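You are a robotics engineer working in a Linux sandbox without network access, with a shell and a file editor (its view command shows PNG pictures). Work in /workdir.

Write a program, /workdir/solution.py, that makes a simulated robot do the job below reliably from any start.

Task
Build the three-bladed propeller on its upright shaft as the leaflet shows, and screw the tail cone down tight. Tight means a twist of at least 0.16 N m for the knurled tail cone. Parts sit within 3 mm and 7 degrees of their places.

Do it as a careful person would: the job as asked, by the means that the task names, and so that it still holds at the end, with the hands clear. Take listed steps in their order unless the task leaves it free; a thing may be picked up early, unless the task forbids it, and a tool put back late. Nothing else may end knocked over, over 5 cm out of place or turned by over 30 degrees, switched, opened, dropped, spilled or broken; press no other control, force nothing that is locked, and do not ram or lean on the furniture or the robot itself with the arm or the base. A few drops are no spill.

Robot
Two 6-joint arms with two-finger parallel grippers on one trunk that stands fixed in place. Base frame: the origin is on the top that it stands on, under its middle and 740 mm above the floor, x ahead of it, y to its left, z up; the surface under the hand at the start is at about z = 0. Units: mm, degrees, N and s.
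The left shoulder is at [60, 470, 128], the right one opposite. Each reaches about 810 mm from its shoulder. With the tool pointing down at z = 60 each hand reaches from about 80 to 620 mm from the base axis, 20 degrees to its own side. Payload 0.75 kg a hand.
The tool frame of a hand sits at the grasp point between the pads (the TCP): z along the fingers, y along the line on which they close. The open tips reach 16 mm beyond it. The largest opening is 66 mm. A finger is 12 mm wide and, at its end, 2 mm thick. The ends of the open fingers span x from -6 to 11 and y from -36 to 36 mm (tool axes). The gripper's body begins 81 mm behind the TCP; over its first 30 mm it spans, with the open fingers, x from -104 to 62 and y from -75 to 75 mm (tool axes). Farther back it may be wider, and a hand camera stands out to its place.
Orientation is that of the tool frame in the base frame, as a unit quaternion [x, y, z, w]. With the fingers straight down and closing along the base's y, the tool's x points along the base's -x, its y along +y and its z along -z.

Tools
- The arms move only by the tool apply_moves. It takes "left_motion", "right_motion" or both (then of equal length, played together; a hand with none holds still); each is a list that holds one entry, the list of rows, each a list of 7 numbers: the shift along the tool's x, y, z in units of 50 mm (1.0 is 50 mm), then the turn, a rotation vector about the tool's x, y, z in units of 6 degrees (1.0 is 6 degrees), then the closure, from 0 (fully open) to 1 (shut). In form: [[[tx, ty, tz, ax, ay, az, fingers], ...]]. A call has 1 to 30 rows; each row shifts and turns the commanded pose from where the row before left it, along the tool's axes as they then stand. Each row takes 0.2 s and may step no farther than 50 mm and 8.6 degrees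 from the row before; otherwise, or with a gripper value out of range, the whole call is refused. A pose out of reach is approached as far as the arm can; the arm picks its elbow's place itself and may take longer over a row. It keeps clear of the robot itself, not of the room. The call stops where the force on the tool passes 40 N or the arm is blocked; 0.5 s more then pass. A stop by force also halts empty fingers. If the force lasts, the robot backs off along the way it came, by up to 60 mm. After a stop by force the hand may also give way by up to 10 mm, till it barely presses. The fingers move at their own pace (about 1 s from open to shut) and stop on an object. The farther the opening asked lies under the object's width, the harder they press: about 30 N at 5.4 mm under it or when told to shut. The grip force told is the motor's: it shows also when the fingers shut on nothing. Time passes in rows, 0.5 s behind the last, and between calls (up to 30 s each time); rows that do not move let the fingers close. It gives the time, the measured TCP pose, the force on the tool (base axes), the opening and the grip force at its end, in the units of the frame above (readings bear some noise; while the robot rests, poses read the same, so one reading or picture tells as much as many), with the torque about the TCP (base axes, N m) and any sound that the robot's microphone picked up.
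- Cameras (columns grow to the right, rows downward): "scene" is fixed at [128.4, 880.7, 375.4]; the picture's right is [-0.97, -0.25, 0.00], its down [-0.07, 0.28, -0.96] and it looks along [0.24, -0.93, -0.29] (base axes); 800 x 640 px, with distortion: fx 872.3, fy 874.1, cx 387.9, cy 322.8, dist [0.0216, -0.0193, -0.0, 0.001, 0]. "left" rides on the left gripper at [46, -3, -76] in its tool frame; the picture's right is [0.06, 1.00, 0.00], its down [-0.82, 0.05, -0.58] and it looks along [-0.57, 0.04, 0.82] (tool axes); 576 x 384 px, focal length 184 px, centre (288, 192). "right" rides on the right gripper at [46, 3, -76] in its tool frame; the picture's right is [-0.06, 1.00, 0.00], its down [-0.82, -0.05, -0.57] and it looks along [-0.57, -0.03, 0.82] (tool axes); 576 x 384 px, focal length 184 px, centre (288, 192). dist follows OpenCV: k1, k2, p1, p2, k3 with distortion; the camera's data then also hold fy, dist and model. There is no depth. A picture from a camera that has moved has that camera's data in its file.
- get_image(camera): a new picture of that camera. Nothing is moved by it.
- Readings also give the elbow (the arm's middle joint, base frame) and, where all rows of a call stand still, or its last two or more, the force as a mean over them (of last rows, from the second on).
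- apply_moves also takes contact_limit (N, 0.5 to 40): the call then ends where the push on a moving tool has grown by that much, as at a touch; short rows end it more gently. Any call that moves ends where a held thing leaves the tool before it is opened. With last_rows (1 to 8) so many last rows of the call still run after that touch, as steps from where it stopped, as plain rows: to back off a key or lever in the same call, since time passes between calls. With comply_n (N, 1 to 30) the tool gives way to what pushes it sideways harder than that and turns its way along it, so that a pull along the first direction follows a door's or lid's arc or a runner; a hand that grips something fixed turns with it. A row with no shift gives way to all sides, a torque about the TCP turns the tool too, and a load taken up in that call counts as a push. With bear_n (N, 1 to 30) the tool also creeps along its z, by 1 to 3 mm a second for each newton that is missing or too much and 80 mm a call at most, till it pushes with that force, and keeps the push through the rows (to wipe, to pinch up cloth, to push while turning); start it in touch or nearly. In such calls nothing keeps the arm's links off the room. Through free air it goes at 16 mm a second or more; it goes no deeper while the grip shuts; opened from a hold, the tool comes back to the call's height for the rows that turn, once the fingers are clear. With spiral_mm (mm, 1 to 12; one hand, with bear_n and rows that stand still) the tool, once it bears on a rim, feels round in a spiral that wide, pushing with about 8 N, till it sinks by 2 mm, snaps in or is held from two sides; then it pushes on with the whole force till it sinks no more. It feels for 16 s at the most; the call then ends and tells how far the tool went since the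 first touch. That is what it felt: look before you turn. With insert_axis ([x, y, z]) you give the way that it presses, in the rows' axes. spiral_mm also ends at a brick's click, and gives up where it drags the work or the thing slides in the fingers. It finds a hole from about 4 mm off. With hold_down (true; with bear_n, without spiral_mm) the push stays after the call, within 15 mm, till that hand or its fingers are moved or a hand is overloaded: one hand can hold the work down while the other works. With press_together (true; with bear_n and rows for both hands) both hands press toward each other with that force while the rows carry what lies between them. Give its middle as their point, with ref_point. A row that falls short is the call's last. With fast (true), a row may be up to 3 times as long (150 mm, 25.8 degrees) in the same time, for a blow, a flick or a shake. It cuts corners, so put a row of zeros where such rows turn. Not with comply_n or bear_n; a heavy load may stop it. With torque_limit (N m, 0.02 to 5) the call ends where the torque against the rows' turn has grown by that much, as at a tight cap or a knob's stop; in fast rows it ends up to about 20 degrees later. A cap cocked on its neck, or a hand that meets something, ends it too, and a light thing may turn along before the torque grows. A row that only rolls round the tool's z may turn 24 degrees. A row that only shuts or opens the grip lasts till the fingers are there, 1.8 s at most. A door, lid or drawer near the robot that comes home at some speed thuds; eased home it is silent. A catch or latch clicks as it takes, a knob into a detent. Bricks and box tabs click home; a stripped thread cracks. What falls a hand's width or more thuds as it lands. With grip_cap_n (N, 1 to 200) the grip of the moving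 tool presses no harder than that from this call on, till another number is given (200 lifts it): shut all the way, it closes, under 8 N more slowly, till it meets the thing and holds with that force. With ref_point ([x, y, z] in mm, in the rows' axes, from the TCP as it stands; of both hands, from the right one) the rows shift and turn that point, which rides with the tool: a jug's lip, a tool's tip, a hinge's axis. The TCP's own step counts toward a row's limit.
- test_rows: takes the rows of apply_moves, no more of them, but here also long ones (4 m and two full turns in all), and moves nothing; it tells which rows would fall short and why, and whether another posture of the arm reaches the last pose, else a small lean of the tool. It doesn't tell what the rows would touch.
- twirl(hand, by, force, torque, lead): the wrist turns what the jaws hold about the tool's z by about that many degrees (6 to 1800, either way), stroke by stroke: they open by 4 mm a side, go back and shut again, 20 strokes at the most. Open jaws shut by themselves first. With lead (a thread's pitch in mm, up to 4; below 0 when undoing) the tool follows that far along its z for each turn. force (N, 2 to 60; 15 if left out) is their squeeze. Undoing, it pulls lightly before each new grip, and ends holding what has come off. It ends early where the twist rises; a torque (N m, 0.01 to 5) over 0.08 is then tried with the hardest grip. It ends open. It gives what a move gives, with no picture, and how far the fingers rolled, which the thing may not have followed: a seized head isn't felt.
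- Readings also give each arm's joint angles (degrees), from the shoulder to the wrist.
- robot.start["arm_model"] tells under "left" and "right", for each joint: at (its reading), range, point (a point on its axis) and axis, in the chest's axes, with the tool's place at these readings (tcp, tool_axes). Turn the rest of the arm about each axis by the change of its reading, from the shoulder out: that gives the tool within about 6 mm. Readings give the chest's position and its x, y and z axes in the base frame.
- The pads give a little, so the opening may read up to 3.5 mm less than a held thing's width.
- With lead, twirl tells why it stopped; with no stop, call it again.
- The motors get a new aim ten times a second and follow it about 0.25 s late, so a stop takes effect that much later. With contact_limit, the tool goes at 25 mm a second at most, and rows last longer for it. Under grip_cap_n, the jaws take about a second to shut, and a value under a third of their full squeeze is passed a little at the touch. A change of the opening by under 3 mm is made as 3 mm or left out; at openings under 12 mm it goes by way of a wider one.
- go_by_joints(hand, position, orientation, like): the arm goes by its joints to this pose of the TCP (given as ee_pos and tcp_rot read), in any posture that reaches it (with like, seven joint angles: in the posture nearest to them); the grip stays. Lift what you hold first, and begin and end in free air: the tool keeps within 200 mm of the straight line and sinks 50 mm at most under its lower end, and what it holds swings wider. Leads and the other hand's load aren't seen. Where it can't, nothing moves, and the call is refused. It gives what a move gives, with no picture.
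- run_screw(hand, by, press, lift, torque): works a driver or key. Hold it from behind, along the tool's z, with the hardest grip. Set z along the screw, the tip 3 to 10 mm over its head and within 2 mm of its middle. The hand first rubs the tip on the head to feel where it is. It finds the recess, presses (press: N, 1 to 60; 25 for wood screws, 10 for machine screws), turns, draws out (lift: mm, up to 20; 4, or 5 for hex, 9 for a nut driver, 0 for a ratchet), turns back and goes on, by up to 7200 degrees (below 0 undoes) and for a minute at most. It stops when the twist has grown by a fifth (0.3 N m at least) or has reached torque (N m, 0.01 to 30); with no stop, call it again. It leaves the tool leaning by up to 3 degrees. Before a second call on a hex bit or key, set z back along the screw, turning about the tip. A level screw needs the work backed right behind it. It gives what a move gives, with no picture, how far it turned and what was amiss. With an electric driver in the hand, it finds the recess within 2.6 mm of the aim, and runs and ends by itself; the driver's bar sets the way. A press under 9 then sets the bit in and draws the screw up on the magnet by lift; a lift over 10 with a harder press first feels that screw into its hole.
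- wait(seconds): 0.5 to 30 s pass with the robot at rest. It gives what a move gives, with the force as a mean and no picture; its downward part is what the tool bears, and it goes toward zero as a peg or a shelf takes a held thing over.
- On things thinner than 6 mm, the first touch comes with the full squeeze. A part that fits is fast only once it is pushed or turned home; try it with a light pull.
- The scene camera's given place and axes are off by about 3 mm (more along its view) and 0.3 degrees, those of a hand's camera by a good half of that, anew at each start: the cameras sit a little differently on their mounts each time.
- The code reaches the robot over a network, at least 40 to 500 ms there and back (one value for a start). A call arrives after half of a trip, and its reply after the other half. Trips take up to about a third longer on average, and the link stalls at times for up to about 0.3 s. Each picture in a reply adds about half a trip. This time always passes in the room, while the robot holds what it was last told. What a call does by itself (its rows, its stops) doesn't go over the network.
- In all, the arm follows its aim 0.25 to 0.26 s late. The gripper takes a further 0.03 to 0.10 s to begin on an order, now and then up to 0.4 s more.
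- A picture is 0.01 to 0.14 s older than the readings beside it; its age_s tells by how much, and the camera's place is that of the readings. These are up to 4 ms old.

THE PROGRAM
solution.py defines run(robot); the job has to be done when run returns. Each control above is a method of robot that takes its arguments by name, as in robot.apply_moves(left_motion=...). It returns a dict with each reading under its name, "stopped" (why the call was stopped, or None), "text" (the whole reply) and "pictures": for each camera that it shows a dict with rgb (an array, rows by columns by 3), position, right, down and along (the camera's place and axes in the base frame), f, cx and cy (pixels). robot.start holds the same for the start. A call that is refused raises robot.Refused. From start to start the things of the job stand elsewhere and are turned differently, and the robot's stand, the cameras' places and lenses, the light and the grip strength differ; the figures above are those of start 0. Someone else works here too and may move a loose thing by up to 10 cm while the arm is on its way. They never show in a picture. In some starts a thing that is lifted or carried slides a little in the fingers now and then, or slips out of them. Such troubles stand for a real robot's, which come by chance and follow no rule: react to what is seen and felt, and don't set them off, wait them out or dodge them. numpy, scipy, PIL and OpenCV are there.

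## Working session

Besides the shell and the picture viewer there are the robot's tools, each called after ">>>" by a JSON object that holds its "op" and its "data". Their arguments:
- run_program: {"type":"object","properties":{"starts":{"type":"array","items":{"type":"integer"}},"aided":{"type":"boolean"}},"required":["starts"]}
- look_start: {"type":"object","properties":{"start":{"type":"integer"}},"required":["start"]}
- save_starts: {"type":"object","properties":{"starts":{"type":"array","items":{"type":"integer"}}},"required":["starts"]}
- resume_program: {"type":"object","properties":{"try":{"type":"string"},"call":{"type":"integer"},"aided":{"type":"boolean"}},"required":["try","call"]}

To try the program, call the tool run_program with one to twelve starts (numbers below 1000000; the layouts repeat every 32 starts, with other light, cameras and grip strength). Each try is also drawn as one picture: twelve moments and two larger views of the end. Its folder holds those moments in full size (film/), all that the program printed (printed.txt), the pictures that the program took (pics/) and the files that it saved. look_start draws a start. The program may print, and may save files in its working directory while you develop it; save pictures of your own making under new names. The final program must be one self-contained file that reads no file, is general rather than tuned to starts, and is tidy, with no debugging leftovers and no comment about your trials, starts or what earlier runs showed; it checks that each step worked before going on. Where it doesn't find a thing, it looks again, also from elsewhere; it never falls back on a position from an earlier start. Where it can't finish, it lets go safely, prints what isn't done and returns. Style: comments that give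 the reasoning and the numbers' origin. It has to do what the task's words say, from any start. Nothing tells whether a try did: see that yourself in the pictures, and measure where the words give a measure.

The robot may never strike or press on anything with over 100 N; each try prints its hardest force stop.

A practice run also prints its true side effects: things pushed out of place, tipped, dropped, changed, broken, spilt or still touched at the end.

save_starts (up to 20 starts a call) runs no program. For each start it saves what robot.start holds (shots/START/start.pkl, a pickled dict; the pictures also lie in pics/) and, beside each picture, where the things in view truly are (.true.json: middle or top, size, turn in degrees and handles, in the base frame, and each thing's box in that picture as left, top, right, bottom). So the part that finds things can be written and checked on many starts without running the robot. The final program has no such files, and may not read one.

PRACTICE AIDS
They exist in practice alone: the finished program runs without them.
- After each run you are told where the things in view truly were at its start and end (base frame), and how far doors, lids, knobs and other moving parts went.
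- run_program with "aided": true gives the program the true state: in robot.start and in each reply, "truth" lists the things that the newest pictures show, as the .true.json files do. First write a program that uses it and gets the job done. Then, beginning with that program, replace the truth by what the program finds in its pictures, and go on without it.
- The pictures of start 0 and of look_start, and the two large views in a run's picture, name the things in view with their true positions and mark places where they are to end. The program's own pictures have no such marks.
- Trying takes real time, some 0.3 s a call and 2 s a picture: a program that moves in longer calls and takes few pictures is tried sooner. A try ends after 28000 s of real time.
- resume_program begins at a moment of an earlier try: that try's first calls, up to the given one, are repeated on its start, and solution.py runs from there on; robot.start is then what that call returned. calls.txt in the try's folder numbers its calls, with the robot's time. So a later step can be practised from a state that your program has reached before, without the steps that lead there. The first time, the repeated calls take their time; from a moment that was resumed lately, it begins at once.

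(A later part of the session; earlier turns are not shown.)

```bash
cd /workdir && cat src/f_work.py
```

```text
# ------------------------------------------------------------ taking and leaving parts

class Handler(Scout):
    """Picks parts up and sets them down."""

    def pick(self, planner, arm):
        """Takes a loose part, in the way that is best after a closer look. Returns False
        if this arm turns out to have no way."""
        part, kind = planner.part, planner.part.kind
        self.make_way(arm)
        plan = planner.allowed_pick(arm)
        if plan is not None:
            arm.grip(WIDEST)
            views = self.look_around(arm, plan.goal @ shift(z=-BACK_OFF),
                                     3 if kind in ('toothed half', 'cone') else 1)
            self.sight(part, views)
            plan = planner.allowed_pick(arm)
        if plan is None:
            return False
        part.mishaps.append((arm, plan.goal))  # till the part is seen to come along
        self.close_in(plan, views)
        self.take_hold(arm, part)
        arm.line(shift(z=30) @ arm.pose, 6)
        self.gauge(arm)
        part.anchor = part.in_hand
        part.mishaps.clear()
        return True

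    def close_in(self, plan, views):
        """Brings the open fingers round the part, watching it on the way."""
        arm, part, kind = plan.arm, plan.part, plan.part.kind
        spare = opening(self.bench, kind, plan.goal, self.bench.obstacles([part]))[1]
        arm.grip(GRIPS[kind].half + spare)
        self.go(arm, plan.goal @ shift(z=-24))

        def miss():
            return abs(carry(invert(plan.goal) @ arm.pose, (0, 0, TIP)) - (0, 0, TIP))

        for close in (False, True, True):
            views.insert(0, self.look(arm))
            part.pose, _ = refine(views, kind, part.pose, spread(1, 1, .5, 1, 1, 2),
                                  (2, 1.3, 1, .7))
            pose, share = refine(views[:1], kind, part.pose, spread(.5, .5, .5, 1, 1, 1),
                                 (1.5, 1, .7))
            if merit(views[:1], kind, pose, share, self.bench.let_down) < CONVINCING[kind] - .1:
                raise Trouble(f'the {kind} has moved')
            if (miss() < (1.3, 2, 1.3)).all():
                break
            if not close and spare < SPARE:
                arm.settle(plan.goal @ shift(z=-14), across=1, height=3)
            if not close:
                arm.line(plan.goal @ shift(z=-1.5), 5)
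            arm.settle(plan.goal, across=1, height=1, rounds=5)
        if (miss() > (4, spare + 1, 5.5)).any():
            raise Trouble(f'the fingers do not get round the {kind}')

    @staticmethod
    def take_hold(arm, part):
        """Shuts the fingers, which centres the part between them."""
        ways, held = GRIPS[part.kind], invert(arm.pose) @ part.pose
        arm.grip(0)
        if abs(arm.half - ways.half) > 2.5:
            raise Trouble(f'the fingers missed the {part.kind}')
        if part.kind == 'vane':  # the pads also square the root up
            face = held[:3, abs(held[1, :3]).argmax()]
            held = nudge(held, np.r_[0, 0, 0, np.cross(face, (0, np.sign(face[1]), 0)) / DEG])
        part.in_hand = part.anchor = shift(y=-carry(held, ways.point)[1]) @ held
        arm.load = part

    @staticmethod
    def let_go(arm, spare=SPARE):
        part = arm.load
        arm.ease()
        part.pose = arm.pose @ part.in_hand
        part.in_hand = arm.load = None
        arm.grip(GRIPS[part.kind].half + spare)

    def rise(self, arm):
        """Goes up till the hand and its load are over all that stands near."""
        low = carry(arm.pose, [(0, 0, TIP)])
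        if arm.load is not None:
            low = np.vstack([low, carry(arm.pose @ arm.load.in_hand, arm.load.shape.hull)])
        points = self.bench.obstacles()
        top = points[length((points - low[0])[:, :2]) < 70, 2].max(initial=BLOCK_TOP)
        # The arm ends up to 10 mm short when it lifts.
        lift = min(top, 160) + 20 - low[:, 2].min()
        if lift > 5:
            arm.lift(lift)

    def set_down(self, arm, rest):
        """Lowers the held part till it touches, and leaves it there."""
        part = arm.load

        def goal():
            for _ in range(8):
                costs, places = rate_rest(self.bench, arm, part, rest, invert(part.in_hand)[None])
                pose = self.bench.let_down(part.kind, places[0]) @ invert(part.in_hand)
                if np.isfinite(costs[0]) and arm.allowed(pose):
                    return pose
            raise Trouble(f'no way to set the {part.kind} down')

        self.go(arm, shift(z=35) @ goal())
        self.gauge(arm)
        self.release_at(arm, goal())
        part.pose = shift(*gap(rest, part.pose)[:2]) @ rest

    def release_at(self, arm, goal):
        arm.line(shift(z=4) @ goal, 6)
        arm.line(shift(z=-2) @ goal, 2, free=False)
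        self.let_go(arm)
        if abs(arm.pose[2, 1]) > .3:  # one finger is partly under the part
            arm.line(arm.pose @ shift(z=-20), 5)
        self.rise(arm)
        arm.grip(WIDEST)

    def put_aside(self, arm):
        """Sets the held part down at a free spot, however askew it hangs in the fingers."""
        part = arm.load
        hands = np.array([turn(2, heading) @ turn(1, lean) @ DOWN
                          for heading in range(0, 360, 30) for lean in range(-60, 61, 20)])
        rests = np.array(resting_places(self.bench, part, hands @ part.in_hand))
        goals = rests @ invert(part.in_hand)
        # The fingertips may reach lower than the part does, which then drops that far.
        drops = np.maximum(3 - self.bench.headroom(goals, WIDEST), 0)
        goals[:, 2, 3] += drops
        costs = (self.rate_lookouts(arm, shift(z=35) @ goals) + drops / 3
                 + self.bench.strain(arm, arm.joints_at(goals))
                 + angle_between(rests[:, :3, 2], UP) / 15)
        self.go(arm, shift(z=35) @ goals[costs.argmin()])
        self.release_at(arm, goals[costs.argmin()])

    def withdraw(self, arm):
        """Frees a hand from a step that failed."""
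        part = arm.load
        arm.ease()
        if part is not None and (part.fitted or arm.half < 1.5):
            part.in_hand = arm.load = None
        if arm.load is None:
            arm.grip(max(arm.half, WIDEST * (1 - arm.closure)) + SPARE * (arm.closure == 1))
        self.rise(arm)
        if arm.load is not None:
            self.put_aside(arm)
```

```bash
cd /workdir && cat src/g_build.py
```

```text
# -------------------------------------------------------------------------- assembling

SEAT_HEIGHTS = {'bearing': 38, 'washer': 66, 'dowelled half': 70, 'vane': 84.8,
                'toothed half': 82, 'cone': 103}
MOUTHS = {'vane': -6.8, 'toothed half': 10}  # where a bore begins, if not at the origin
DOWEL_TOP = 89.4
SHAFT_STEP = 99  # where the thread ends and the shaft widens
HUB = ('dowelled half', 'vane', 'toothed half')
HEADING = -90  # the leaflet's view from above has one blade along the board, to the right
ON_STACK = .42  # of its edges, a part on the stack shows over 0.55, an absent one 0.25
STILL_THERE = .27  # one that later parts half hide still shows 0.38, an empty place 0.15
STROKE = 150  # the wrist rolls this far to either side
PITCH = 1.25  # of the cone's thread
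TWIST = .22  # N m: the 0.16 asked, and a third more for what rubs
SURELY_TIGHT = .25  # as read at rest, when the wrist's own friction shows by up to 0.09


def entry(kind):
    """How high over its seat a part is when its bore meets the shaft's or dowel's end."""
    top = DOWEL_TOP if kind == 'vane' else SHAFT_TOP
    return top - SEAT_HEIGHTS[kind] - MOUTHS.get(kind, 0)


def heading_of(pose):
    return np.arctan2(pose[1, 0], pose[0, 0]) / DEG


def within_third(angle):
    """The hub looks the same after a third of a turn."""
    return (angle + 60) % 120 - 60


class Builder(Handler):
    """Puts the parts on the shaft and checks how they sit."""

    def __init__(self, robot):
        super().__init__(robot)
        self.heading = HEADING  # of the hub, which turns freely till the cone is tight

    @property
    def askew(self):
        return abs(within_third(self.heading - HEADING))

    @property
    def loads(self):
        return [(arm.load.shape, arm.pose @ arm.load.in_hand) for arm in self.arms if arm.load]

    def about_shaft(self, angle):
        return self.bench.board @ turn(2, angle) @ invert(self.bench.board)

    def seats(self, kind, taken=None):
        """The poses in which the next part of this kind may go on the shaft."""
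        seat = self.bench.board @ shift(z=SEAT_HEIGHTS[kind]) @ turn(2, self.heading)
        if kind != 'vane':
            return [seat]
        taken = [p for p in self.bench.stack if p.kind == kind] if taken is None else taken
        return [s for s in seat @ THIRDS @ shift(DOWEL_CIRCLE)
                if all(length((s - p.pose)[:2, 3]) > 10 for p in taken)]

    def look_at_stack(self, count):
        return self.look_at(carry(self.bench.board, (0, 0, SHAFT_TOP - 10)), count)

    def follow_hub(self, views, spins=(0,)):
        """Measures how far the hub has turned, trying from each of the spins; returns that."""
        hub = [p for p in self.bench.stack if p.kind in HUB and p.in_hand is None]
        if not hub:
            return 0
        about = carry(self.bench.board, (0, 0, SEAT_HEIGHTS['vane']))

        def fitted(spin, views, blurs, hiding):
            shapes = [(p.shape, self.about_shaft(spin) @ p.pose) for p in hub]
            targets = [Target(view, *own, None,
                              self.loads + [s for s in shapes if hiding and s is not own])
                       for view in views for own in shapes]
            step, share, information = fit(targets, about, spread(.3, .3, .5, .3, .3, 3), blurs)
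            return share, spin + step[5], information[5, 5]

        spin = max(fitted(spin, views[:1], (4, 2.5, 1.5), False) for spin in spins)[1]
        _, spin, information = fitted(spin, views, (2, 1.3, 1), True)
        if information < 2.5:  # the bare dowelled half gives 4, a hub behind a blade 1
            return 0
        self.heading += spin
        for part in hub:
            part.pose = self.about_shaft(spin) @ part.pose
        return spin

    def in_place(self, views, part):
        """Whether a part of the stack still shows where it was."""
        others = [(STEELWORK, self.bench.board)] + self.loads + [
            (p.shape, p.pose) for p in self.bench.stack if p is not part]
        return refine(views, part.kind, part.pose, spread(.4, .4, .5, 1, 1, 1),
                      (2, 1.3, 1, .7), others)[1] > STILL_THERE

    def find_on_stack(self, views, kind, seat):
        """The share of edges and the pose of the best fit of a part at or over this seat."""
        others = [(STEELWORK, self.bench.board)] + [
            (p.shape, p.pose) for p in self.bench.stack if p.kind != kind]

        def fitted(height, spin):
            return refine(views, kind, shift(z=height) @ seat @ turn(2, spin),
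                          spread(.4, .4, 2, 3, 3, 5), (2.5, 1.5, 1, .7), others)[::-1]

        share, pose = fitted(0, 0)
        if share < .75:
            share, pose = best_of(fitted(height, 0) for height in np.arange(0, entry(kind), 4))
        # A toothed half that is down has the heading of the hub.
        if kind == 'dowelled half' or kind == 'toothed half' and gap(seat, pose)[2] > 5:
            height = gap(seat, pose)[2]
            share, pose = best_of(fitted(height, spin) for spin in range(-60, 60, 10))
        return share, pose

    def check_stack(self, views, kind):
        """Lists the parts of this kind that are truly on the stack, and whether they are home."""
        self.follow_hub(views, range(-60, 60, 6))
        self.bench.parts = [p for p in self.bench.parts if not (p.fitted and p.kind == kind)]
        for seat in self.seats(kind):
            share, pose = self.find_on_stack(views, kind, seat)
            if share > ON_STACK:
                part = Part(kind, pose, share)
                part.fitted = True
                # A vane droops by 6 degrees till the toothed half clamps it.
                tilt = angle_between(pose[:3, 2], UP) - 5 * (kind == 'vane')
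                part.home = gap(seat, pose)[2] < 3 and tilt < 6 and kind != 'cone'
                if kind == 'dowelled half':
                    self.heading = heading_of(invert(self.bench.board) @ pose)
                if kind == 'toothed half':
                    part.home &= self.askew < 3.5
                self.bench.parts.append(part)
        hub = [p for p in self.bench.stack if p.kind in HUB]
        gone = [p for p in hub if not self.in_place(views, p)]
        if len(gone) < len(hub):  # a half that doesn't show is then only hidden
            gone = [p for p in gone if p.kind == 'vane']
        self.bench.parts = [p for p in self.bench.parts if p not in gone]

    def choose_seat(self, arm):
        part = arm.load
        costs, places = rate_seats(self.bench, arm, part, self.seats(part.kind),
                                   invert(part.in_hand)[None])
        if not np.isfinite(costs[0]):
            raise Trouble(f'the {part.kind} sits too much askew in the fingers')
        return places[0]

    @staticmethod
    def miss(arm, seat):
        """The step from the seat to the held part, at the mouth of its bore."""
        return gap(seat, arm.pose @ arm.load.in_hand, (0, 0, MOUTHS.get(arm.load.kind, 0)))

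    def line_up(self, arm, seat, height):
        """Holds the part this high over its seat; returns the seat as it now stands."""
        part = arm.load
        mouth = (0, 0, MOUTHS.get(part.kind, 0))
        for _ in range(4):
            arm.settle(shift(z=height) @ seat @ invert(part.in_hand),
                       carry(part.in_hand, mouth), height=2)
            view = self.gauge(arm)
            if part.kind in HUB:
                seat = self.about_shaft(self.follow_hub([view])) @ seat
            miss = self.miss(arm, seat)
            if length(miss[:2]) < .8 and length(miss[3:5]) < 2.5:
                break
            if arm.resting:
                height = miss[2] + 3
        return seat

    def start_on(self, arm):
        """Gets the held part's bore over the end of the shaft or dowel; returns its seat."""
        part = arm.load
        top = entry(part.kind)
        # On the rim a part reads up to 1 mm low; the cone slips on by only 4 mm.
        entered, well_in = (top - 2, top - 3) if part.kind == 'cone' else (top - 3, top - 5)
        for attempt in range(4):
            for _ in range(3):  # on the way the part may shift, and another seat be better
                seat = self.choose_seat(arm)
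                over = shift(z=SHAFT_TOP + 20 - seat[2, 3]) @ seat @ invert(part.in_hand)
                step = gap(arm.pose, over)
                if length(step[:2]) < 12 and length(step[3:]) < 20:
                    break
                self.rise(arm)
                self.go(arm, over)
                self.gauge(arm)
            arm.line(shift(z=top + 8) @ seat @ invert(part.in_hand), 5)
            seat = self.line_up(arm, seat, top + 5.5)
            for _ in range(6):
                arm.sink(.5)
                if self.miss(arm, seat)[2] < well_in:
                    break
            if attempt and self.miss(arm, seat)[2] > entered:
                arm.feel_for_hole()
            self.gauge(arm, pressed=True)
            miss = self.miss(arm, seat)
            if miss[2] < entered and length(miss[:2]) < 7:  # the hub may turn along with a vane
                part.fitted, part.pose = True, seat
                return seat
            arm.ease()
            arm.lift(max(top + 12 - miss[2], 8))
        raise Trouble(f'the {part.kind} does not go on')

    def lower(self, arm, seat, height):
        """Aims the held part 4 mm under this height over its seat, which is as hard as it
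        can be pushed without sliding in the fingers. Returns whether it got there."""
        arm.line(shift(z=height - 4) @ seat @ invert(arm.load.in_hand), 3, free=False)
        for _ in range(2):
            if self.miss(arm, seat)[2] > height + 2:
                arm.wiggle()
                arm.sink(.4)
        self.gauge(arm, pressed=True)
        return self.miss(arm, seat)[2] < height + 3

    def mesh_teeth(self, arm, seat):
        """Lowers the toothed half till its teeth, 10 mm long, are between the roots. The
        hub would turn along under it, so it is lifted to try a little to either side."""
        for offset in (0, 1.5, -1.5, 3, -3, 5, -5):
            if self.lower(arm, seat @ turn(2, offset), 2):
                return seat @ turn(2, offset)
            arm.line(shift(z=14) @ seat @ invert(arm.load.in_hand), 3, free=False)
            seat = self.about_shaft(self.follow_hub([self.gauge(arm)], (0, -6, 6))) @ seat
        return seat

    def push_home(self, arm, seat):
        """Slides the held part down to its seat. If it stays caught at the shaft's step,
        that is because the hand leans on it; it slips down when the fingers open."""
        part = arm.load
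        step = SHAFT_STEP - seat[2, 3]
        if part.kind == 'toothed half':
            seat = self.mesh_teeth(arm, seat)
        if (part.kind in ('vane', 'toothed half') or self.miss(arm, seat)[2] < step - 4
                or self.lower(arm, seat, step - 5)):
            self.lower(arm, seat, 0)
        if part.kind == 'toothed half' and self.miss(arm, seat)[2] < 5:
            for _ in range(3):  # the teeth now carry the whole hub round
                self.follow_hub([self.look(arm)], (0, -6, 6, -12, 12))
                error = within_third(HEADING - self.heading)
                if abs(error) < 1.5:
                    break
                arm.line(self.about_shaft(error) @ arm.pose, free=False)
        self.let_go(arm, 3.5 if part.kind == 'toothed half' else SPARE)

    def retake(self, part):
        """Brings an open hand round a part on the stack; returns the arm and the seat."""
        kind, ways = part.kind, GRIPS[part.kind]
        costs, places = zip(*(rate_seats(self.bench, arm, part, [part.pose]) for arm in self.arms))
        costs = np.array(costs) + ways.costs
        which, grip = np.unravel_index(costs.argmin(), costs.shape)
        if not np.isfinite(costs.min()):
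            raise Trouble(f'no way to get at the {kind} on the shaft')
        arm, part.pose = self.arms[which], places[which][grip]
        goal = part.pose @ ways.poses[grip]
        self.make_way(arm)
        arm.grip(ways.half + (3.5 if kind == 'toothed half' else SPARE))
        self.go(arm, shift(z=SHAFT_TOP + 55 - goal[2, 3]) @ goal)
        self.look(arm)
        for height in (20, 0):
            arm.line(shift(z=height) @ goal, 5)
            self.look(arm)
        arm.settle(goal, across=1, height=1, rounds=5)
        seats = np.concatenate([s @ ways.symmetries for s in self.seats(kind, ())])
        return arm, min(seats, key=lambda seat: length(gap(seat, part.pose)))

    def find_cone(self, arm, part):
        """The height of the cone over its seat, seen from the open hand around it."""
        seat = self.seats('cone')[0]
        view = self.look(arm)
        part.pose, part.score = refine([view], 'cone', shift(z=gap(seat, part.pose)[2]) @ seat,
                                       spread(.3, .3, 3, .5, .5, .1))
        if part.score < .35:
            raise Trouble('the cone is not on the shaft')
        self.follow_hub([view], (0, -6, 6))
        if self.askew > 5:
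            raise Trouble('the hub has turned')
        return gap(seat, part.pose)[2]

    @staticmethod
    def snug(arm):
        """Turns the held cone on degree by degree; returns the twist that it took. With
        a weak grip the pads slip, and hold best once in some 15 degrees."""
        twists = [0, 0]
        while len(twists) < 32 and twists[-2] < SURELY_TIGHT + .07:
            arm.send([arm.aim @ turn(2, 1)] * 3)
            twists = sorted([*twists, arm.twist])
        return twists[-2]  # the highest reading may be noise

    def screw(self, arm, part):
        """Turns the cone down, stroke by stroke, and then tight."""
        seat = self.seats('cone')[0]

        def around(height):
            """Upright round the knurled band, the fingertips 3 mm over its lower edge."""
            return (shift(*seat[:3, 3]) @ shift(z=height + 3 + TIP)
                    @ turn(2, heading_of(arm.pose @ DOWN)) @ DOWN)

        arm.settle(around(gap(seat, part.pose)[2]), across=1.5)
        stopped, binds, snugs, heights = False, 0, 0, [np.inf] * 2
        for stroke in range(24):  # nine would do
            arm.roll(-STROKE)
            height = self.find_cone(arm, part)
            heights.append(height)
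            arm.settle(around(height), across=.9, height=1.2, rounds=4)
            self.take_hold(arm, part)
            # Heights read up to 2 mm too much. If the pads slip, no twist stops the stroke.
            if height < 4 and (stopped or heights[-3] - height < .6):
                # Each further try asks a little less, for the grip may be too weak.
                part.home = self.snug(arm) > max(SURELY_TIGHT - .02 * snugs, .2)
                snugs += 1
            if not part.home:
                if height > entry('cone') - 6:  # a light push, till the thread has caught
                    arm.sink(min(.8 + .3 * stroke, 2))
                start = arm.joints[5]
                stopped = arm.roll(STROKE, 3 if stopped else 10, torque_limit=TWIST)
                turned = arm.joints[5] - start
                if stopped and turned < 15 and height > 4:  # the thread is crossed
                    binds += 1
                    arm.roll(-STROKE - 15, 5)
                height -= PITCH * turned / 360
            self.let_go(arm, 5)
            part.pose = shift(z=height) @ seat
            if part.home:
                return
            if binds > 3:
                break
        raise Trouble('the cone does not come tight')

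    def advance(self, kind):
        """Takes one step toward having another part of this kind home."""
        part = next((p for p in self.bench.stack if p.kind == kind and not p.home), None)
        if part is not None:
            arm, seat = self.retake(part)
            if kind != 'cone':
                self.take_hold(arm, part)
        else:
            arm = self.fetch(kind)
            if arm is None:
                return
            part, seat = arm.load, self.start_on(arm)
            if kind == 'cone':
                self.let_go(arm, 5)
        count = len(self.bench.stack)
        if kind == 'cone':
            self.screw(arm, part)
        else:
            self.push_home(arm, seat)
            part.pose = seat
        self.rise(arm)
        views = self.look_at_stack(1)
        if kind == 'cone':
            self.follow_hub(views, (0, -6, 6))
        else:
            self.check_stack(views, kind)
        if len(self.bench.stack) < count:
            raise Trouble('a part has come off the stack')

    def fetch(self, kind):
        """Picks up a loose part. Returns the arm if that can seat it; if not, the part is
        set down in a better place or attitude."""
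        planners = [Planner(self.bench, self.arms, part, self.seats(kind))
                    for part in self.bench.parts if part.kind == kind and not part.fitted]
        if not planners:
            raise Trouble(f'no {kind} is to be seen')
        plan, planner = min(((p.pick(self.arms), p) for p in planners), key=lambda p: p[0].cost)
        if not np.isfinite(plan.cost):  # from afar it may only have looked that way
            self.sight(plan.part, self.look_at(plan.part.middle, 3))
            plan = planner.pick(self.arms)
        if not np.isfinite(plan.cost):
            raise Trouble(f'no way to take the {kind}')
        if not self.pick(planner, plan.arm):
            return None
        rest = planner.rest(plan.arm)
        if rest is None:
            return plan.arm
        self.set_down(plan.arm, rest)
        return None

    def recover(self, kind, number):
        """Frees the hands after a step has failed, and finds out how things stand."""
        for arm in self.arms:
            self.withdraw(arm)
        self.check_stack(self.look_at_stack(2), kind)
        for part in self.bench.stack:
            if part.kind == 'toothed half' and self.askew > 3.5:
                part.home = False  # it is taken once more, to turn the hub back
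        if sum(p.kind == kind for p in self.bench.stack) < STOCK[kind]:
            self.survey(number)

    def remaining(self):
        return [kind for kind, count in STOCK.items()
                if sum(p.kind == kind and p.home for p in self.bench.parts) < count]

    def build(self):
        """Works through the leaflet. Setting a part down counts as one of its tries."""
        tries, surveys = dict.fromkeys(STOCK, 0), dict.fromkeys(STOCK, 0)
        troubled = False
        while self.remaining():
            kind = self.remaining()[0]
            tries[kind] += 1
            if tries[kind] > 12 + 2 * STOCK[kind]:
                raise Trouble(f'too many tries for the {kind}')
            try:
                if troubled:
                    surveys[kind] += 1
                    self.recover(kind, surveys[kind] - 1)
                    troubled = False
                if self.remaining()[:1] == [kind]:
                    self.advance(kind)
            except Trouble as trouble:
                print('Starting over on a part:', trouble)
                troubled = True

    def stand_clear(self):
        for arm in self.arms:
            try:
                self.withdraw(arm)
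                self.park(arm)
            except Trouble as trouble:
                print(f'The {arm.side} hand is not clear:', trouble)


def run(robot):
    builder = Builder(robot)
    try:
        builder.first_survey()
        builder.build()
        print('The propeller is built and its tail cone is tight.')
    except Trouble as trouble:
        print(f'Given up: {trouble}. Not done:', ', '.join(builder.remaining()))
    builder.stand_clear()
```

```bash
cd /workdir && cat dev/harness.py dev/exp.py dev/t_block.py build.sh dev/sum.sh
```

```text
import sys,os,json,pickle,time,traceback,glob
os.environ['OMP_NUM_THREADS']=os.environ['OPENBLAS_NUM_THREADS']='1'
from rec import *
import prog,dbg
from dbg import *
cv2.setNumThreads(1)
prog.Job=Job=Builder
R=None;J=None;PICS=[];LOG=None
def log(*a):
    R.t=R.last.get('time_s',R.__dict__.get('tt',0));R.tt=R.t
    print(f"[{R.base+R.n} {R.t:.0f}s]",*a,file=LOG)
def checkpoint(j,tag=''):
    r=j.arms[0].robot
    for a in j.arms:a.robot=None
    pickle.dump(j,open(f'ck_{R.base+R.n}.pkl','wb'))
    for a in j.arms:a.robot=r
    log('CHECKPOINT',R.base+R.n,tag)
def shot(view,label,items=None,centre=None,h=70,z=3):
    j=J;arm=view.arm;tool=view.pose@invert(arm.mount)
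    if items is None:
        items=[(s,j.bench.board,(255,0,255)) for s in (BOARD,BLOCK,STEELWORK,STANDS)]+[(p.shape,p.pose if p.in_hand is None else tool@p.in_hand,(0,255,255)) for p in j.bench.parts if p.in_hand is None or p is arm.load]
    c=carry(tool,(3,0,24)) if centre is None else centre
    os.makedirs('v',exist_ok=True)
    cv2.imwrite(f'v/{view.n:04d}_{label}.jpg',lab(draw(view,items,z,(c,h)),f'{view.n} {label}')[...,::-1],[cv2.IMWRITE_JPEG_QUALITY,93])
def wrap(cls,name,after):
    f=getattr(cls,name);static=isinstance(cls.__dict__[name],staticmethod)
    def g(*a,**k):
        r=f(*a,**k);after(r,*a,**k);return r
    setattr(cls,name,staticmethod(g) if static else g)
def before(cls,name,fn):
    f=getattr(cls,name);static=isinstance(cls.__dict__[name],staticmethod)
    def g(*a,**k): fn(*a,**k);return f(*a,**k)
    setattr(cls,name,staticmethod(g) if static else g)
def aview(v,arm,p): v.arm=arm;v.n=R.base+R.n
wrap(Arm,'view',aview)
wrap(Arm,'locate',lambda r,arm,v,l:(not r or abs(arm.play).max()>.9) and log('locate',arm.side,r,'play',arm.play))
wrap(Scout,'look',lambda v,j,arm:shot(v,'look'))
wrap(Scout,'sight',lambda r,j,p,vs:(log('sight',p.kind,f'{p.score:.2f}',desc(p.pose)),[shot(v,'sight',centre=p.middle,h=50,z=4) for v in vs]))
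wrap(Builder,'in_place',lambda r,j,vs,p:r or log('NOT IN PLACE',p.kind))
wrap(Scout,'gauge',lambda v,j,arm,**k:(log('gauge',f'{arm.load.score:.2f}',arm.load.in_hand[:3,3].round(1),rotvec((arm.load.in_hand@invert(getattr(arm.load,'first',arm.load.in_hand)))[:3,:3]).round(1)),shot(v,'gauge'),arm.load.__dict__.setdefault('first',arm.load.in_hand)))
wrap(Scout,'take_stock',lambda r,j,vs:(log('stock board',j.bench.board[:2,3].round(),'leaflet',j.bench.leaflet),[log('   ',p.kind,f'{p.score:.2f}',desc(p.pose)) for p in j.bench.parts if not p.fitted]))
wrap(Handler,'let_go',lambda r,*a:[p.__dict__.pop('first',0) for p in J.bench.parts])
LAST=[None]
def amiss(r,arm,seat):
    if LAST[0]!=R.n: log('miss',r.round(1))
    LAST[0]=R.n
wrap(Builder,'miss',amiss)
wrap(Builder,'find_on_stack',lambda r,j,vs,kind,seat:log('on_stack',kind,f'{r[0]:.2f}',gap(seat,r[1]).round(1)))
wrap(Builder,'follow_hub',lambda r,j,*a:r and log(f'hub {r:.1f} -> {j.heading:.1f}'))
wrap(Builder,'find_cone',lambda r,j,arm,p:log(f'cone {r:.2f} score {p.score:.2f}',(p.pose-j.bench.board)[:2,3],'hand',(arm.pose-p.pose)[:3,3]))
wrap(Builder,'check_stack',lambda r,j,vs,kind:(log('stack',[(p.kind[:4],bool(p.home)) for p in j.bench.stack if p.kind==kind]),[shot(v,'stack',centre=j.bench.board[:3,3]+(0,0,80),h=70) for v in vs]))
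def pdesc(p):
    T=p.goal;return f"{p.part.kind} {p.arm.side} cost {p.cost:.1f} at {p.part.pose[:3,3].round()} lean {angle_between(T[:3,2],-UP):.0f} grip {angle_between(p.grip[:3,2],-UP):.0f}"
before(Handler,'set_down',lambda j,a,r:log('set_down',desc(r)))
before(Handler,'put_aside',lambda j,a:log('PUT ASIDE'))
wrap(Planner,'allowed_pick',lambda p,*a:log('=== PLAN',p and pdesc(p)))
wrap(Arm,'allowed',lambda r,arm,T:r or log('BARRED',arm.side,arm.barred[-1].round()))
wrap(Bench,'stray_area',lambda r,b,v:r>150 and log('stray',r))
wrap(Builder,'snug',lambda r,arm:log(f'snug {r:.3f} roll {arm.joints[5]:.1f}'))
wrap(Bench,'follow_board',lambda r,b,v:log('BOARD',desc(b.board)))
wrap(Handler,'pick',lambda r,j,_,p:log('picked',r,r and f'lean {angle_between(p.pose[:3,2],-UP):.0f} grip {angle_between(_.part.in_hand[:3,2],-UP):.0f}'))
before(Builder,'advance',lambda j,k:checkpoint(j,k))
before(Builder,'recover',lambda j,k,n:(log('RECOVER',k,n),checkpoint(j,'recover')))
before(Builder,'retake',lambda j,p:log('RETAKE',p.kind))
before(Builder,'start_on',lambda j,a:log('start_on'))
before(Arm,'feel_for_hole',lambda a:log('SPIRAL'))
wrap(Arm,'play_rows',lambda r,arm,*a,**k:(r or R.last.get('sound') or 'heard' in R.last['text'] or 'microphone' in R.last['text']) and log('STOP',r,[l for l in R.last['text'].split('\n') if 'sound' in l or 'heard' in l or 'microphone' in l]))
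wrap(Arm,'roll',lambda r,arm,to,*a,**k:k and log('roll',r,f'{arm.joints[5]:.1f} twist {arm.twist:.3f} F',R.last[arm.side+'_wrist_force']))
wrap(Arm,'settle',lambda r,arm,goal,point=(0,0,16),*a,**k:r or log('settle',r,gap(arm.pose,goal,point).round(1)))
wrap(Arm,'grip',lambda r,arm,half:half==0 and log('grip',arm.side,half,'->',arm.half,R.last[arm.side+'_grasp_force']))
wrap(Scout,'travel',lambda r,j,arm,q,*a,**k:(abs(arm.joints-q).max()>2.5) and log('travel',arm.side,arm.joints-q))
def tinit(self,*a): Exception.__init__(self,*a);log('TROUBLE',*a)
Trouble.__init__=tinit
def run(robot):
    global R,J,LOG
    R=Rec(robot);R.base=0;LOG=open('log.txt','w',buffering=1);t=time.time()
    import exp
    try:
        if 'scene' not in robot.start.get('pictures',{}):
            run_,n=open('/workdir/dev/resume.txt').read().split();R.base=int(n)
            J=pickle.load(open(f'/workdir/runs/{run_}/ck_{n}.pkl','rb'))
            for a in J.arms:
                a.robot=R
                if np.ndim(a.force)==0:a.force=np.zeros(3)
            for a in J.arms:
                if a.side+'_ee_pos' in robot.start: assert length(a.read[:3,3]-robot.start[a.side+'_ee_pos'])<8,('DIVERGED',a.read[:3,3],robot.start[a.side+'_ee_pos'])
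        else: J=Builder(R);getattr(exp,'RAW',0) or J.first_survey()
        exp.main(J,R)
    except Exception: traceback.print_exc(file=LOG);traceback.print_exc(limit=-2,file=sys.stdout)
    log('wall',time.time()-t,'robot',R.wall,'cpu',time.process_time())
from harness import *
class Enough(Exception): pass
N=[0]
def count(j,k,n):
    N[0]+=1
    if N[0]>7: raise Enough()
before(Builder,'recover',count)
def torque_test(j):
    part=j.bench.stack[-1];part=[p for p in j.bench.stack if p.kind=='cone'][0]
    arm,seat=j.retake(part);j.take_hold(arm,part);arm.roll(arm.joints[5]);q0=arm.joints[5]
    for i in range(14):
        arm.send([arm.aim@turn(2,1)]*4)
        log('TQ',i+1,f'lag {joints_for(arm.side,arm.aim)[5]-arm.joints[5]:.2f} moved {arm.joints[5]-q0:.2f} twist {arm.twist:.3f}',R.last['text'].split('time_s')[0],[l for l in R.last['text'].split('\n')[1:] if not l.startswith(('left','right','chest'))])
    j.let_go(arm,5)
def main(j,R):
    try:
        j.build();print('BUILT')
    except Trouble as t: print('GIVEN UP',t,j.remaining())
    except Enough: print('ENOUGH')
    j.stand_clear()
def main(j,R):
    try:
        if os.path.exists('/workdir/dev/recover_first') and R.base: j.recover(j.remaining()[0],0)
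        j.build();print('BUILT')
    except Trouble as t: print('GIVEN UP',t,j.remaining())
    except Enough: print('ENOUGH')
    j.stand_clear()
import sys,pickle,glob,re
import prog,rec
from prog import *
def slide(bench,view):
    m=bench.landmarks(view);on_block,on_board=m[1:3],[m[0],*m[3:]]
    about=bench.board[:3,3];prior=spread(2,2,1.5,.4,.4,.4);blurs=(6,4,2.5,1.5,1,.7)
    step,sa,information=fit(on_board,about,prior,blurs)
    doubt=np.linalg.inv(information+np.linalg.inv(prior))+spread(.3,.3,.3,.1,.1,.1)
    for t in on_block:t.pose=nudge(t.pose,step)
    D=spread(4,4,0,0,0,3)
    s,sb,ib=fit(on_block,about,doubt+D,blurs)
    d=D@np.linalg.solve(doubt+D,s)
    C=doubt+np.linalg.inv(ib+np.eye(6)*1e-3)
    P=np.ix_([0,1,5],[0,1,5]);post=np.linalg.inv(np.linalg.inv(C)[P])
    return d[[0,1,5]],np.sqrt(np.diag(post)),sa,sb
def one(run):
    out=[];L=rec.load(run);cks=list(map(int,re.findall(r'CHECKPOINT (\d+)',open(f'/workdir/runs/{run}/log.txt').read())))
    for a,b in zip(cks,cks[1:]+[len(L)]):
        j=pickle.load(open(f'/workdir/runs/{run}/ck_{min(b,cks[-1])}.pkl','rb'))
        for n in range(a,b):
            name,k,r=L[n]
            if name=='apply_moves':
                for arm in j.arms: arm.note(r)
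            if name!='get_image':continue
            arm=next(x for x in j.arms if x.side==k['camera']);view=arm.view(rec.unpack(r)['pictures'][arm.side])
            dist=length((view.eye-j.bench.board[:3,3])[:2])
            if dist>130: continue
            for p in j.bench.stack: view.cover(p.shape.solids,p.pose,3)
            j.bench.cover_leaflet(view)
            out.append((run,n,dist,*slide(j.bench,view)))
    return out
if __name__=='__main__':
    from multiprocessing import Pool
    cv2.setNumThreads(1)
    with Pool(2) as p: res=sum(p.map(one,sorted(f.split('/')[-1] for r in sys.argv[1:] for f in glob.glob(f'/workdir/runs/{r}*'))),[])
    pickle.dump(res,open('/tmp/block.pkl','wb'))
#!/bin/bash
# build.sh dev|final
cd /workdir; cat src/*.py > dev/prog.py
if [ "$1" = final ]; then cp dev/prog.py solution.py; else cat > solution.py <<'F'
import sys
sys.path.insert(0,'/workdir/dev')
from harness import run
F
fi
#!/bin/bash
for d in /workdir/runs/$1_start*; do echo "== $(basename $d) spiral $(grep -c SPIRAL $d/log.txt) locF $(grep -c 'locate.*False' $d/log.txt) settleF $(grep -c 'settle False' $d/log.txt) travel $(grep -c '] travel' $d/log.txt) setdown $(grep -c set_down $d/log.txt) $(tail -1 $d/log.txt | cut -d']' -f2 | awk '{printf "wall %d cpu %d",$2,$6}')"; grep -E "TROUBLE|BARRED|RETAKE|snug|stray|BOARD|STOP|PUT ASIDE|Error" $d/log.txt | grep -v "STOP stopped.*torque" | cut -c1-130; done
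```

```bash
cd /workdir && ls runs/033_start83 | head -50; awk -F'[][ ]' '$2>=567 && $2<=700' runs/033_start83/log.txt | cut -c1-150 | head -90
```

```text
calls.txt
ck_133.pkl
ck_172.pkl
ck_218.pkl
ck_26.pkl
ck_262.pkl
ck_298.pkl
ck_321.pkl
ck_357.pkl
ck_432.pkl
ck_465.pkl
ck_526.pkl
ck_567.pkl
ck_658.pkl
ck_694.pkl
ck_722.pkl
ck_755.pkl
ck_761.pkl
ck_77.pkl
ck_795.pkl
ck_801.pkl
ck_835.pkl
ck_844.pkl
ck_878.pkl
film
film.png
log.txt
pics
printed.txt
rec.pkl
solution.py
v
[567 908s] stock board [316. -22.] leaflet [ -0.02 521.03]
[567 908s]     cone 0.64 [182.3 -31.8  -0.4] tilt 3.1 xhead -2.7 zhead -61
[567 908s] CHECKPOINT 567 cone
[568 908s] === PLAN cone right cost 2.0 at [182. -32.  -0.] lean 3 grip 0
[576 908s] sight cone 0.55 [182.8 -32.3   1.3] tilt 0.2 xhead 0.0 zhead -11
[577 908s] === PLAN cone right cost 0.2 at [183. -32.   1.] lean 0 grip 0
[584 1000s] grip right 0 -> 15.35 33.1
[586 1000s] gauge 0.38 [ 0.7 -0.2 17.4] [0. 0. 0.]
[586 1000s] picked True lean 1 grip 1
[586 1000s] start_on
[589 1000s] gauge 0.60 [ 0.8 -0.1 17.4] [-0.1  0.3  0. ]
[592 1000s] gauge 0.57 [ 0.9 -0.1 17.3] [-0.   0.1  0.1]
[592 1000s] miss [ 0.5 -0.3 16.6 -0.5  0.5 -0.2]
[593 1017s] miss [ 0.2  0.1 16.3 -0.5  0.5 -0.2]
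[594 1018s] miss [ 0.5  0.4 14.7 -0.6  0.5 -0.2]
[595 1019s] miss [-0.1  0.2 11.5 -0.9  0.7 -0.2]
[596 1021s] miss [-0.5  0.4  9.1 -1.1  0.9 -0.2]
[597 1022s] miss [-0.5  0.4  9.  -1.1  0.9 -0.2]
[598 1024s] miss [-0.5  0.4  9.  -1.   1.  -0.2]
[599 1024s] gauge 0.56 [ 1.  -0.1 17.3] [-0.9 -0.5 -0.1]
[599 1024s] miss [-0.2  0.2  8.9 -0.5  0.2 -0. ]
[605 1024s] hub -0.4 -> -90.9
[605 1024s] cone 8.38 score 0.58 [ 0.42 -0.1 ] hand [ 0.71 -0.01 18.15]
[606 1036s] grip right 0 -> 15.4 33.4
[608 1044s] roll False 149.9 twist 0.037 F [4.8, 8.0, 7.6]
[612 1044s] hub -0.0 -> -90.9
[612 1044s] cone 7.35 score 0.56 [0.14 0.28] hand [-0.15  1.1  18.42]
[616 1058s] settle False [ 0.3  0.3  0.9  1.3 -1.  -0.1]
[617 1060s] grip right 0 -> 15.3 33.4
[619 1068s] roll False 150.0 twist 0.051 F [3.0, 3.2, 7.5]
[623 1068s] hub -0.0 -> -90.9
[623 1068s] cone 6.59 score 0.58 [0.29 0.22] hand [-1.01 -0.94 18.72]
[626 1080s] grip right 0 -> 15.2 33.0
[628 1088s] roll False 150.2 twist 0.000 F [1.7, 2.4, 4.4]
[632 1088s] hub 0.0 -> -90.9
[632 1088s] cone 5.38 score 0.59 [0.24 0.27] hand [-1.09  0.19 18.39]
[636 1103s] settle False [ 0.6 -0.8 -0.3  0.6 -0.3  0.1]
[637 1104s] grip right 0 -> 15.45 33.0
[638 1111s] roll False 150.4 twist 0.015 F [-1.4, -1.8, -0.3]
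[642 1111s] hub -0.1 -> -91.0
[642 1111s] cone 4.35 score 0.58 [0.1  0.15] hand [-0.35 -0.61 18.33]
[643 1120s] grip right 0 -> 15.2 32.7
[644 1126s] roll False 150.4 twist 0.079 F [0.3, 0.4, 1.0]
[648 1126s] hub 0.1 -> -90.9
[648 1126s] cone 3.37 score 0.61 [0.2  0.15] hand [-0.18 -1.5  17.98]
[652 1141s] settle False [ 0.7  0.4  2.7  0.1 -0.3 -0. ]
[653 1143s] grip right 0 -> 15.25 33.2
[654 1149s] roll False 150.1 twist 0.108 F [-3.4, -9.7, 0.2]
[658 1149s] TROUBLE the cone is not on the shaft
[658 1149s] RECOVER cone 1
[658 1149s] CHECKPOINT 658 recover
[668 1149s] hub -4.3 -> -95.2
[668 1149s] on_stack cone 0.28 [-0.5 -3.  -2.5 -5.1  1.1  0.2]
[668 1149s] stack []
[694 1149s] stock board [316. -22.] leaflet [ -0.02 521.03]
[694 1149s]     cone 0.23 [258.3  -4.5  57.6] tilt 103.5 xhead 172.9 zhead -4
[694 1149s] CHECKPOINT 694 toothed half
[694 1149s] RETAKE toothed half
```

View /workdir/runs/033_start83/film.png

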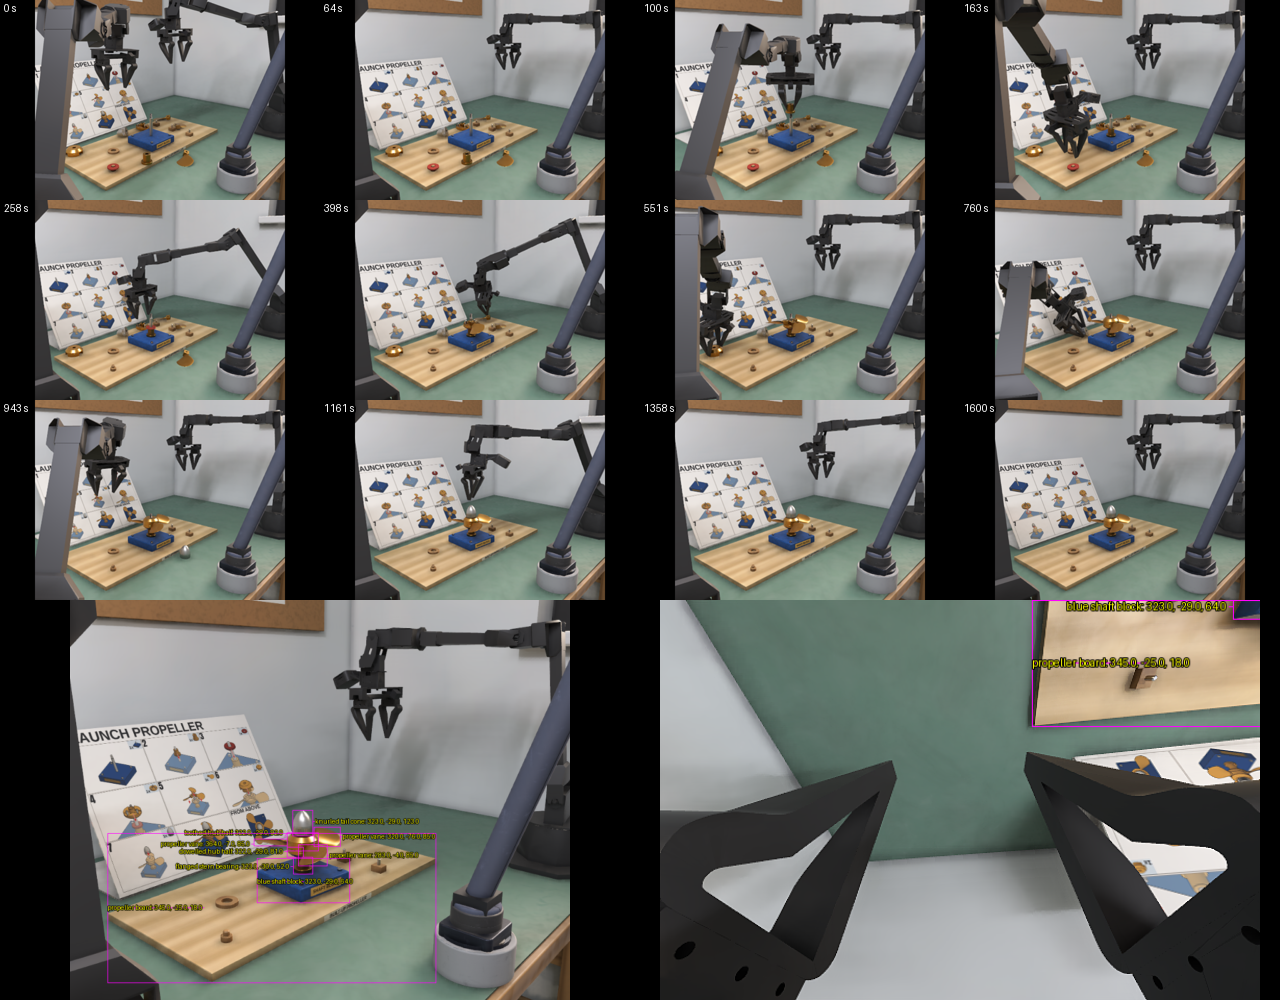

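```bash
cd /workdir && cat dev/calls.py; python dev/calls.py 033_start83 643 658 | cut -c1-260
```

```text
import sys,rec,numpy as np
np.set_printoptions(precision=1,suppress=True,linewidth=200)
run,a,b=sys.argv[1],int(sys.argv[2]),int(sys.argv[3]);base=int(sys.argv[4]) if len(sys.argv)>4 else 0
L=rec.load(run)
for n in range(a,b+1):
    name,k,r=L[n-base]
    if name=='get_image': print(n,'img');continue
    s='left' if 'left_motion' in k else 'right';rows=np.array(k[s+'_motion'][0])
    print(n,s[0],len(rows),'d',(rows[:,:6].sum(0)*[50,50,50,6,6,6]),'q',np.array(r[s+'_joint angles'])[[0,1,3,4,5,6]],'p',np.array(r[s+'_ee_pos']),'F',np.array(r[s+'_wrist_force']),'w',r[s+'_grip_width'],r['text'].split('time_s')[0][:150].strip())
643 r 3 d [0. 0. 0. 0. 0. 0.] q [  60.3   33.7   60.    -0.3   85.2 -149. ] p [318.  -19.7 125.1] F [-0.4  0.1  0.6] w 30.4 
644 r 30 d [  0.   0.   0.   0.   0. 300.] q [ 60.2  33.7  60.1  -0.3  85.1 150.2] p [318.5 -20.  124.6] F [0.3 0.4 1. ] w 30.4 
645 r 1 d [-0.  -0.   2.   0.   0.  -0.3] q [ 60.2  33.7  60.1  -0.2  85.1 150.5] p [318.5 -20.  124.6] F [-1.7 -4.1 -0.7] w 30.4 
646 r 3 d [0. 0. 0. 0. 0. 0.] q [ 60.2  33.7  60.1  -0.2  85.3 150.5] p [318.3 -20.3 124.8] F [-2.1 -3.8 -3.1] w 42.4 
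647 r 14 d [   0.     0.     0.     0.     0.  -299.7] q [  60.2   33.7   60.3   -0.4   85.2 -148.9] p [318.5 -20.9 123.8] F [-3.5 -7.1 -3.3] w 42.4 
648 img
649 r 5 d [-0.5  0.7 -0.3  0.1  0.3  0. ] q [  60.2   33.7   60.6   -0.3   84.4 -149.3] p [319.1 -19.3 122.5] F [ 4.5  7.4 -0.1] w 42.4 
650 r 5 d [-0.8  0.4 -1.2 -0.2 -0.1 -0. ] q [  60.2   33.2   61.1   -0.4   84.6 -149.3] p [318.2 -21.9 124.6] F [-0.2 -1.3 -2. ] w 42.4 
651 r 5 d [ 0.3 -0.4 -0.2  0.2  0.3  0. ] q [  60.2   33.1   61.3   -0.5   84.  -149.3] p [318.8 -21.  123.6] F [ 8.3 14.4  3.2] w 42.4 
652 r 5 d [-0.2 -0.1 -0.7  0.1  0.1 -0. ] q [  60.2   33.1   61.7   -0.3   83.8 -149.3] p [317.7 -21.1 122.3] F [ 4.9  6.9 -0.5] w 42.4 
653 r 3 d [0. 0. 0. 0. 0. 0.] q [  60.4   33.1   61.7   -0.3   83.9 -149.3] p [316.5 -20.7 122.4] F [5.1 8.9 0.2] w 30.5 
654 r 30 d [  0.   0.   0.   0.   0. 300.] q [ 59.7  33.3  61.4  -0.5  84.8 150.1] p [321.2 -26.3 121.9] F [-3.4 -9.7  0.2] w 30.5 
655 r 1 d [-5.4  3.1  1.7  0.3 -1.1 -0.1] q [ 59.7  33.3  61.5  -0.5  84.8 150.4] p [321.1 -26.3 121.9] F [ -5.5 -10.5  -7.8] w 30.5 
656 r 3 d [0. 0. 0. 0. 0. 0.] q [ 59.7  33.3  61.3  -0.5  85.4 150.4] p [320.5 -27.3 122.7] F [-5.3 -8.4 -4.9] w 41.5 
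657 r 14 d [   0.     0.     0.     0.     0.  -299.4] q [  59.7   33.2   61.1   -0.7   85.2 -148.7] p [321.5 -26.5 123.5] F [4.6 8.7 1. ] w 41.5 
658 img
```

```bash
cd /workdir && mkdir -p bak/c9a && cp src/*.py bak/c9a/ && grep -n "\.board" src/*.py dev/harness.py | cut -c1-160; cat dev/rec.py; cat dev/ed.py
```

```text
src/d_bench.py:48:        self.board, self.sill = shift(300, 80), 80 - SILL
src/d_bench.py:58:        x, y, _ = np.moveaxis(carry(invert(self.board), points), -1, 0)
src/d_bench.py:80:        return np.vstack([carry(self.board, FIXTURE_POINTS), ROBOT_POINTS,
src/d_bench.py:81:                          *[carry(self.board, BOARD_EDGE)] * rims,
src/d_bench.py:129:        block = [(BLOCK, self.board)]
src/d_bench.py:130:        return [Target(view, BOARD, self.board, ('wood', 'green'), block),
src/d_bench.py:131:                Target(view, BLOCK, self.board, ('blue', 'not blue'), [(STEELWORK, self.board)]),
src/d_bench.py:132:                Target(view, STEELWORK, self.board, ('not blue', 'blue')),
src/d_bench.py:133:                Target(view, STANDS, self.board, None, block),
src/d_bench.py:134:                Target(view, BOARD_RIM, self.board, None, block)]
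src/d_bench.py:142:            self.board = shift(*grid[blue > blue.max() - .02].mean(0)[:2])
src/d_bench.py:147:        before = self.board
src/d_bench.py:151:        rough = self.board
src/d_bench.py:154:            self.board = rough @ turn(2, heading)
src/d_bench.py:158:            return share, nudge(self.board, step)
src/d_bench.py:160:        self.board = best_of(map(fitted, range(-30, 31, 10)))[1]
src/d_bench.py:162:            part.pose = self.board @ invert(before) @ part.pose
src/d_bench.py:168:        points = carry(self.board, grid.reshape(-1, 3))
src/d_bench.py:174:        back, pixels = invert(self.board), view.project(points)
src/d_bench.py:182:        x, y = self.board[:2, 3]
src/d_plan.py:128:         | (abs(grid[:, 1] - bench.board[1, 3]) > BOARD_Y[1])] = -np.inf
src/d_plan.py:131:    remote = np.maximum(length(grid - bench.board[:3, 3]) - 140, 0)
src/e_job.py:96:        self.bench.sill = self.bench.board[1, 3] - SILL
src/e_job.py:102:            for view in sorted(own, key=lambda v: length(v.eye - self.bench.board[:3, 3])):
src/e_job.py:113:        points = carry(self.bench.board, grid.reshape(-1, 3))
src/e_job.py:154:            view.cover(STEELWORK.solids, self.bench.board)
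src/e_job.py:198:        before = self.bench.board
src/e_job.py:202:        if length(gap(before, self.bench.board)) < 5:  # something else has those colours
src/e_job.py:265:        blockers = [(STEELWORK, arm.mount @ invert(pose) @ self.bench.board)]
src/g_build.py:49:        return self.bench.board @ turn(2, angle) @ invert(self.bench.board)
src/g_build.py:53:        seat = self.bench.board @ shift(z=SEAT_HEIGHTS[kind]) @ turn(2, self.heading)
src/g_build.py:61:        return self.look_at(carry(self.bench.board, (0, 0, SHAFT_TOP - 10)), count)
src/g_build.py:68:        about = carry(self.bench.board, (0, 0, SEAT_HEIGHTS['vane']))
src/g_build.py:89:        others = [(STEELWORK, self.bench.board)] + self.loads + [
src/g_build.py:96:        others = [(STEELWORK, self.bench.board)] + [
src/g_build.py:125:                    self.heading = heading_of(invert(self.bench.board) @ pose)
dev/harness.py:21:        items=[(s,j.bench.board,(255,0,255)) for s in (BOARD,BLOCK,STEELWORK,STANDS)]+[(p.shape,p.pose if p.in_hand is None else tool@p.in_han
dev/harness.py:41:wrap(Scout,'take_stock',lambda r,j,vs:(log('stock board',j.bench.board[:2,3].round(),'leaflet',j.bench.leaflet),[log('   ',p.kind,f'{p.score:.
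dev/harness.py:50:wrap(Builder,'find_cone',lambda r,j,arm,p:log(f'cone {r:.2f} score {p.score:.2f}',(p.pose-j.bench.board)[:2,3],'hand',(arm.pose-p.pose)[:3,3])
dev/harness.py:51:wrap(Builder,'check_stack',lambda r,j,vs,kind:(log('stack',[(p.kind[:4],bool(p.home)) for p in j.bench.stack if p.kind==kind]),[shot(v,'stack'
dev/harness.py:60:wrap(Bench,'follow_board',lambda r,b,v:log('BOARD',desc(b.board)))
import pickle,cv2,numpy as np,time
def pack(r):
    r=dict(r)
    if 'pictures' in r: r['pictures']={k:{**p,'rgb':cv2.imencode('.png',p['rgb'])[1]} for k,p in r['pictures'].items()}
    return r
def unpack(r):
    r=dict(r)
    if 'pictures' in r: r['pictures']={k:{**p,'rgb':cv2.imdecode(p['rgb'],1)} for k,p in r['pictures'].items()}
    return r
class Rec:
    def __init__(s,robot):
        s.robot=robot;s.start=robot.start;s.Refused=robot.Refused;s.f=open('rec.pkl','wb');s.n=0;s.last=robot.start;s.wall=0;pickle.dump(('start',{},pack(robot.start)),s.f)
    def __getattr__(s,name):
        def call(**kw):
            t=time.time();r=getattr(s.robot,name)(**kw);s.wall+=time.time()-t;s.n+=1;s.last=r;pickle.dump((name,kw,pack(r)),s.f);s.f.flush();return r
        return call
def load(run):
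    f=open(f'/workdir/runs/{run}/rec.pkl','rb');L=[]
    while True:
        try: L.append(pickle.load(f))
        except EOFError: return L
class End(BaseException): pass
class Replay:
    """feeds recorded replies; moves are matched loosely, pictures in order"""
    class Refused(Exception): pass
    def __init__(s,run,n=0): s.L=load(run);s.start=unpack(s.L[0][2]);s.n=n;s.last=s.start;s.wall=0
    def __getattr__(s,name):
        def call(**kw):
            if s.n+1>=len(s.L): raise End()
            if name=='get_image':
                while s.L[s.n+1][0]!=name:
                    s.n+=1
                    if s.n+1>=len(s.L): raise End()
            elif s.L[s.n+1][0]=='get_image':
                return [r for k,_,r in s.L[:s.n+1] if k!='get_image'][-1]
            s.n+=1;s.last=unpack(s.L[s.n][2]);return s.last
        return call
def sub(path, old, new, cnt=1):
    path='/workdir/'+path
    s=open(path).read()
    assert old in s,(path,old)
    open(path,'w').write(s.replace(old,new,cnt))
def between(path,a,b,new):
    """replaces from the start of a up to (not including) b"""
    path='/workdir/'+path
    s=open(path).read();i=s.index(a);k=s.index(b,i+len(a)) if b else len(s)
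    open(path,'w').write(s[:i]+new+s[k:])
```

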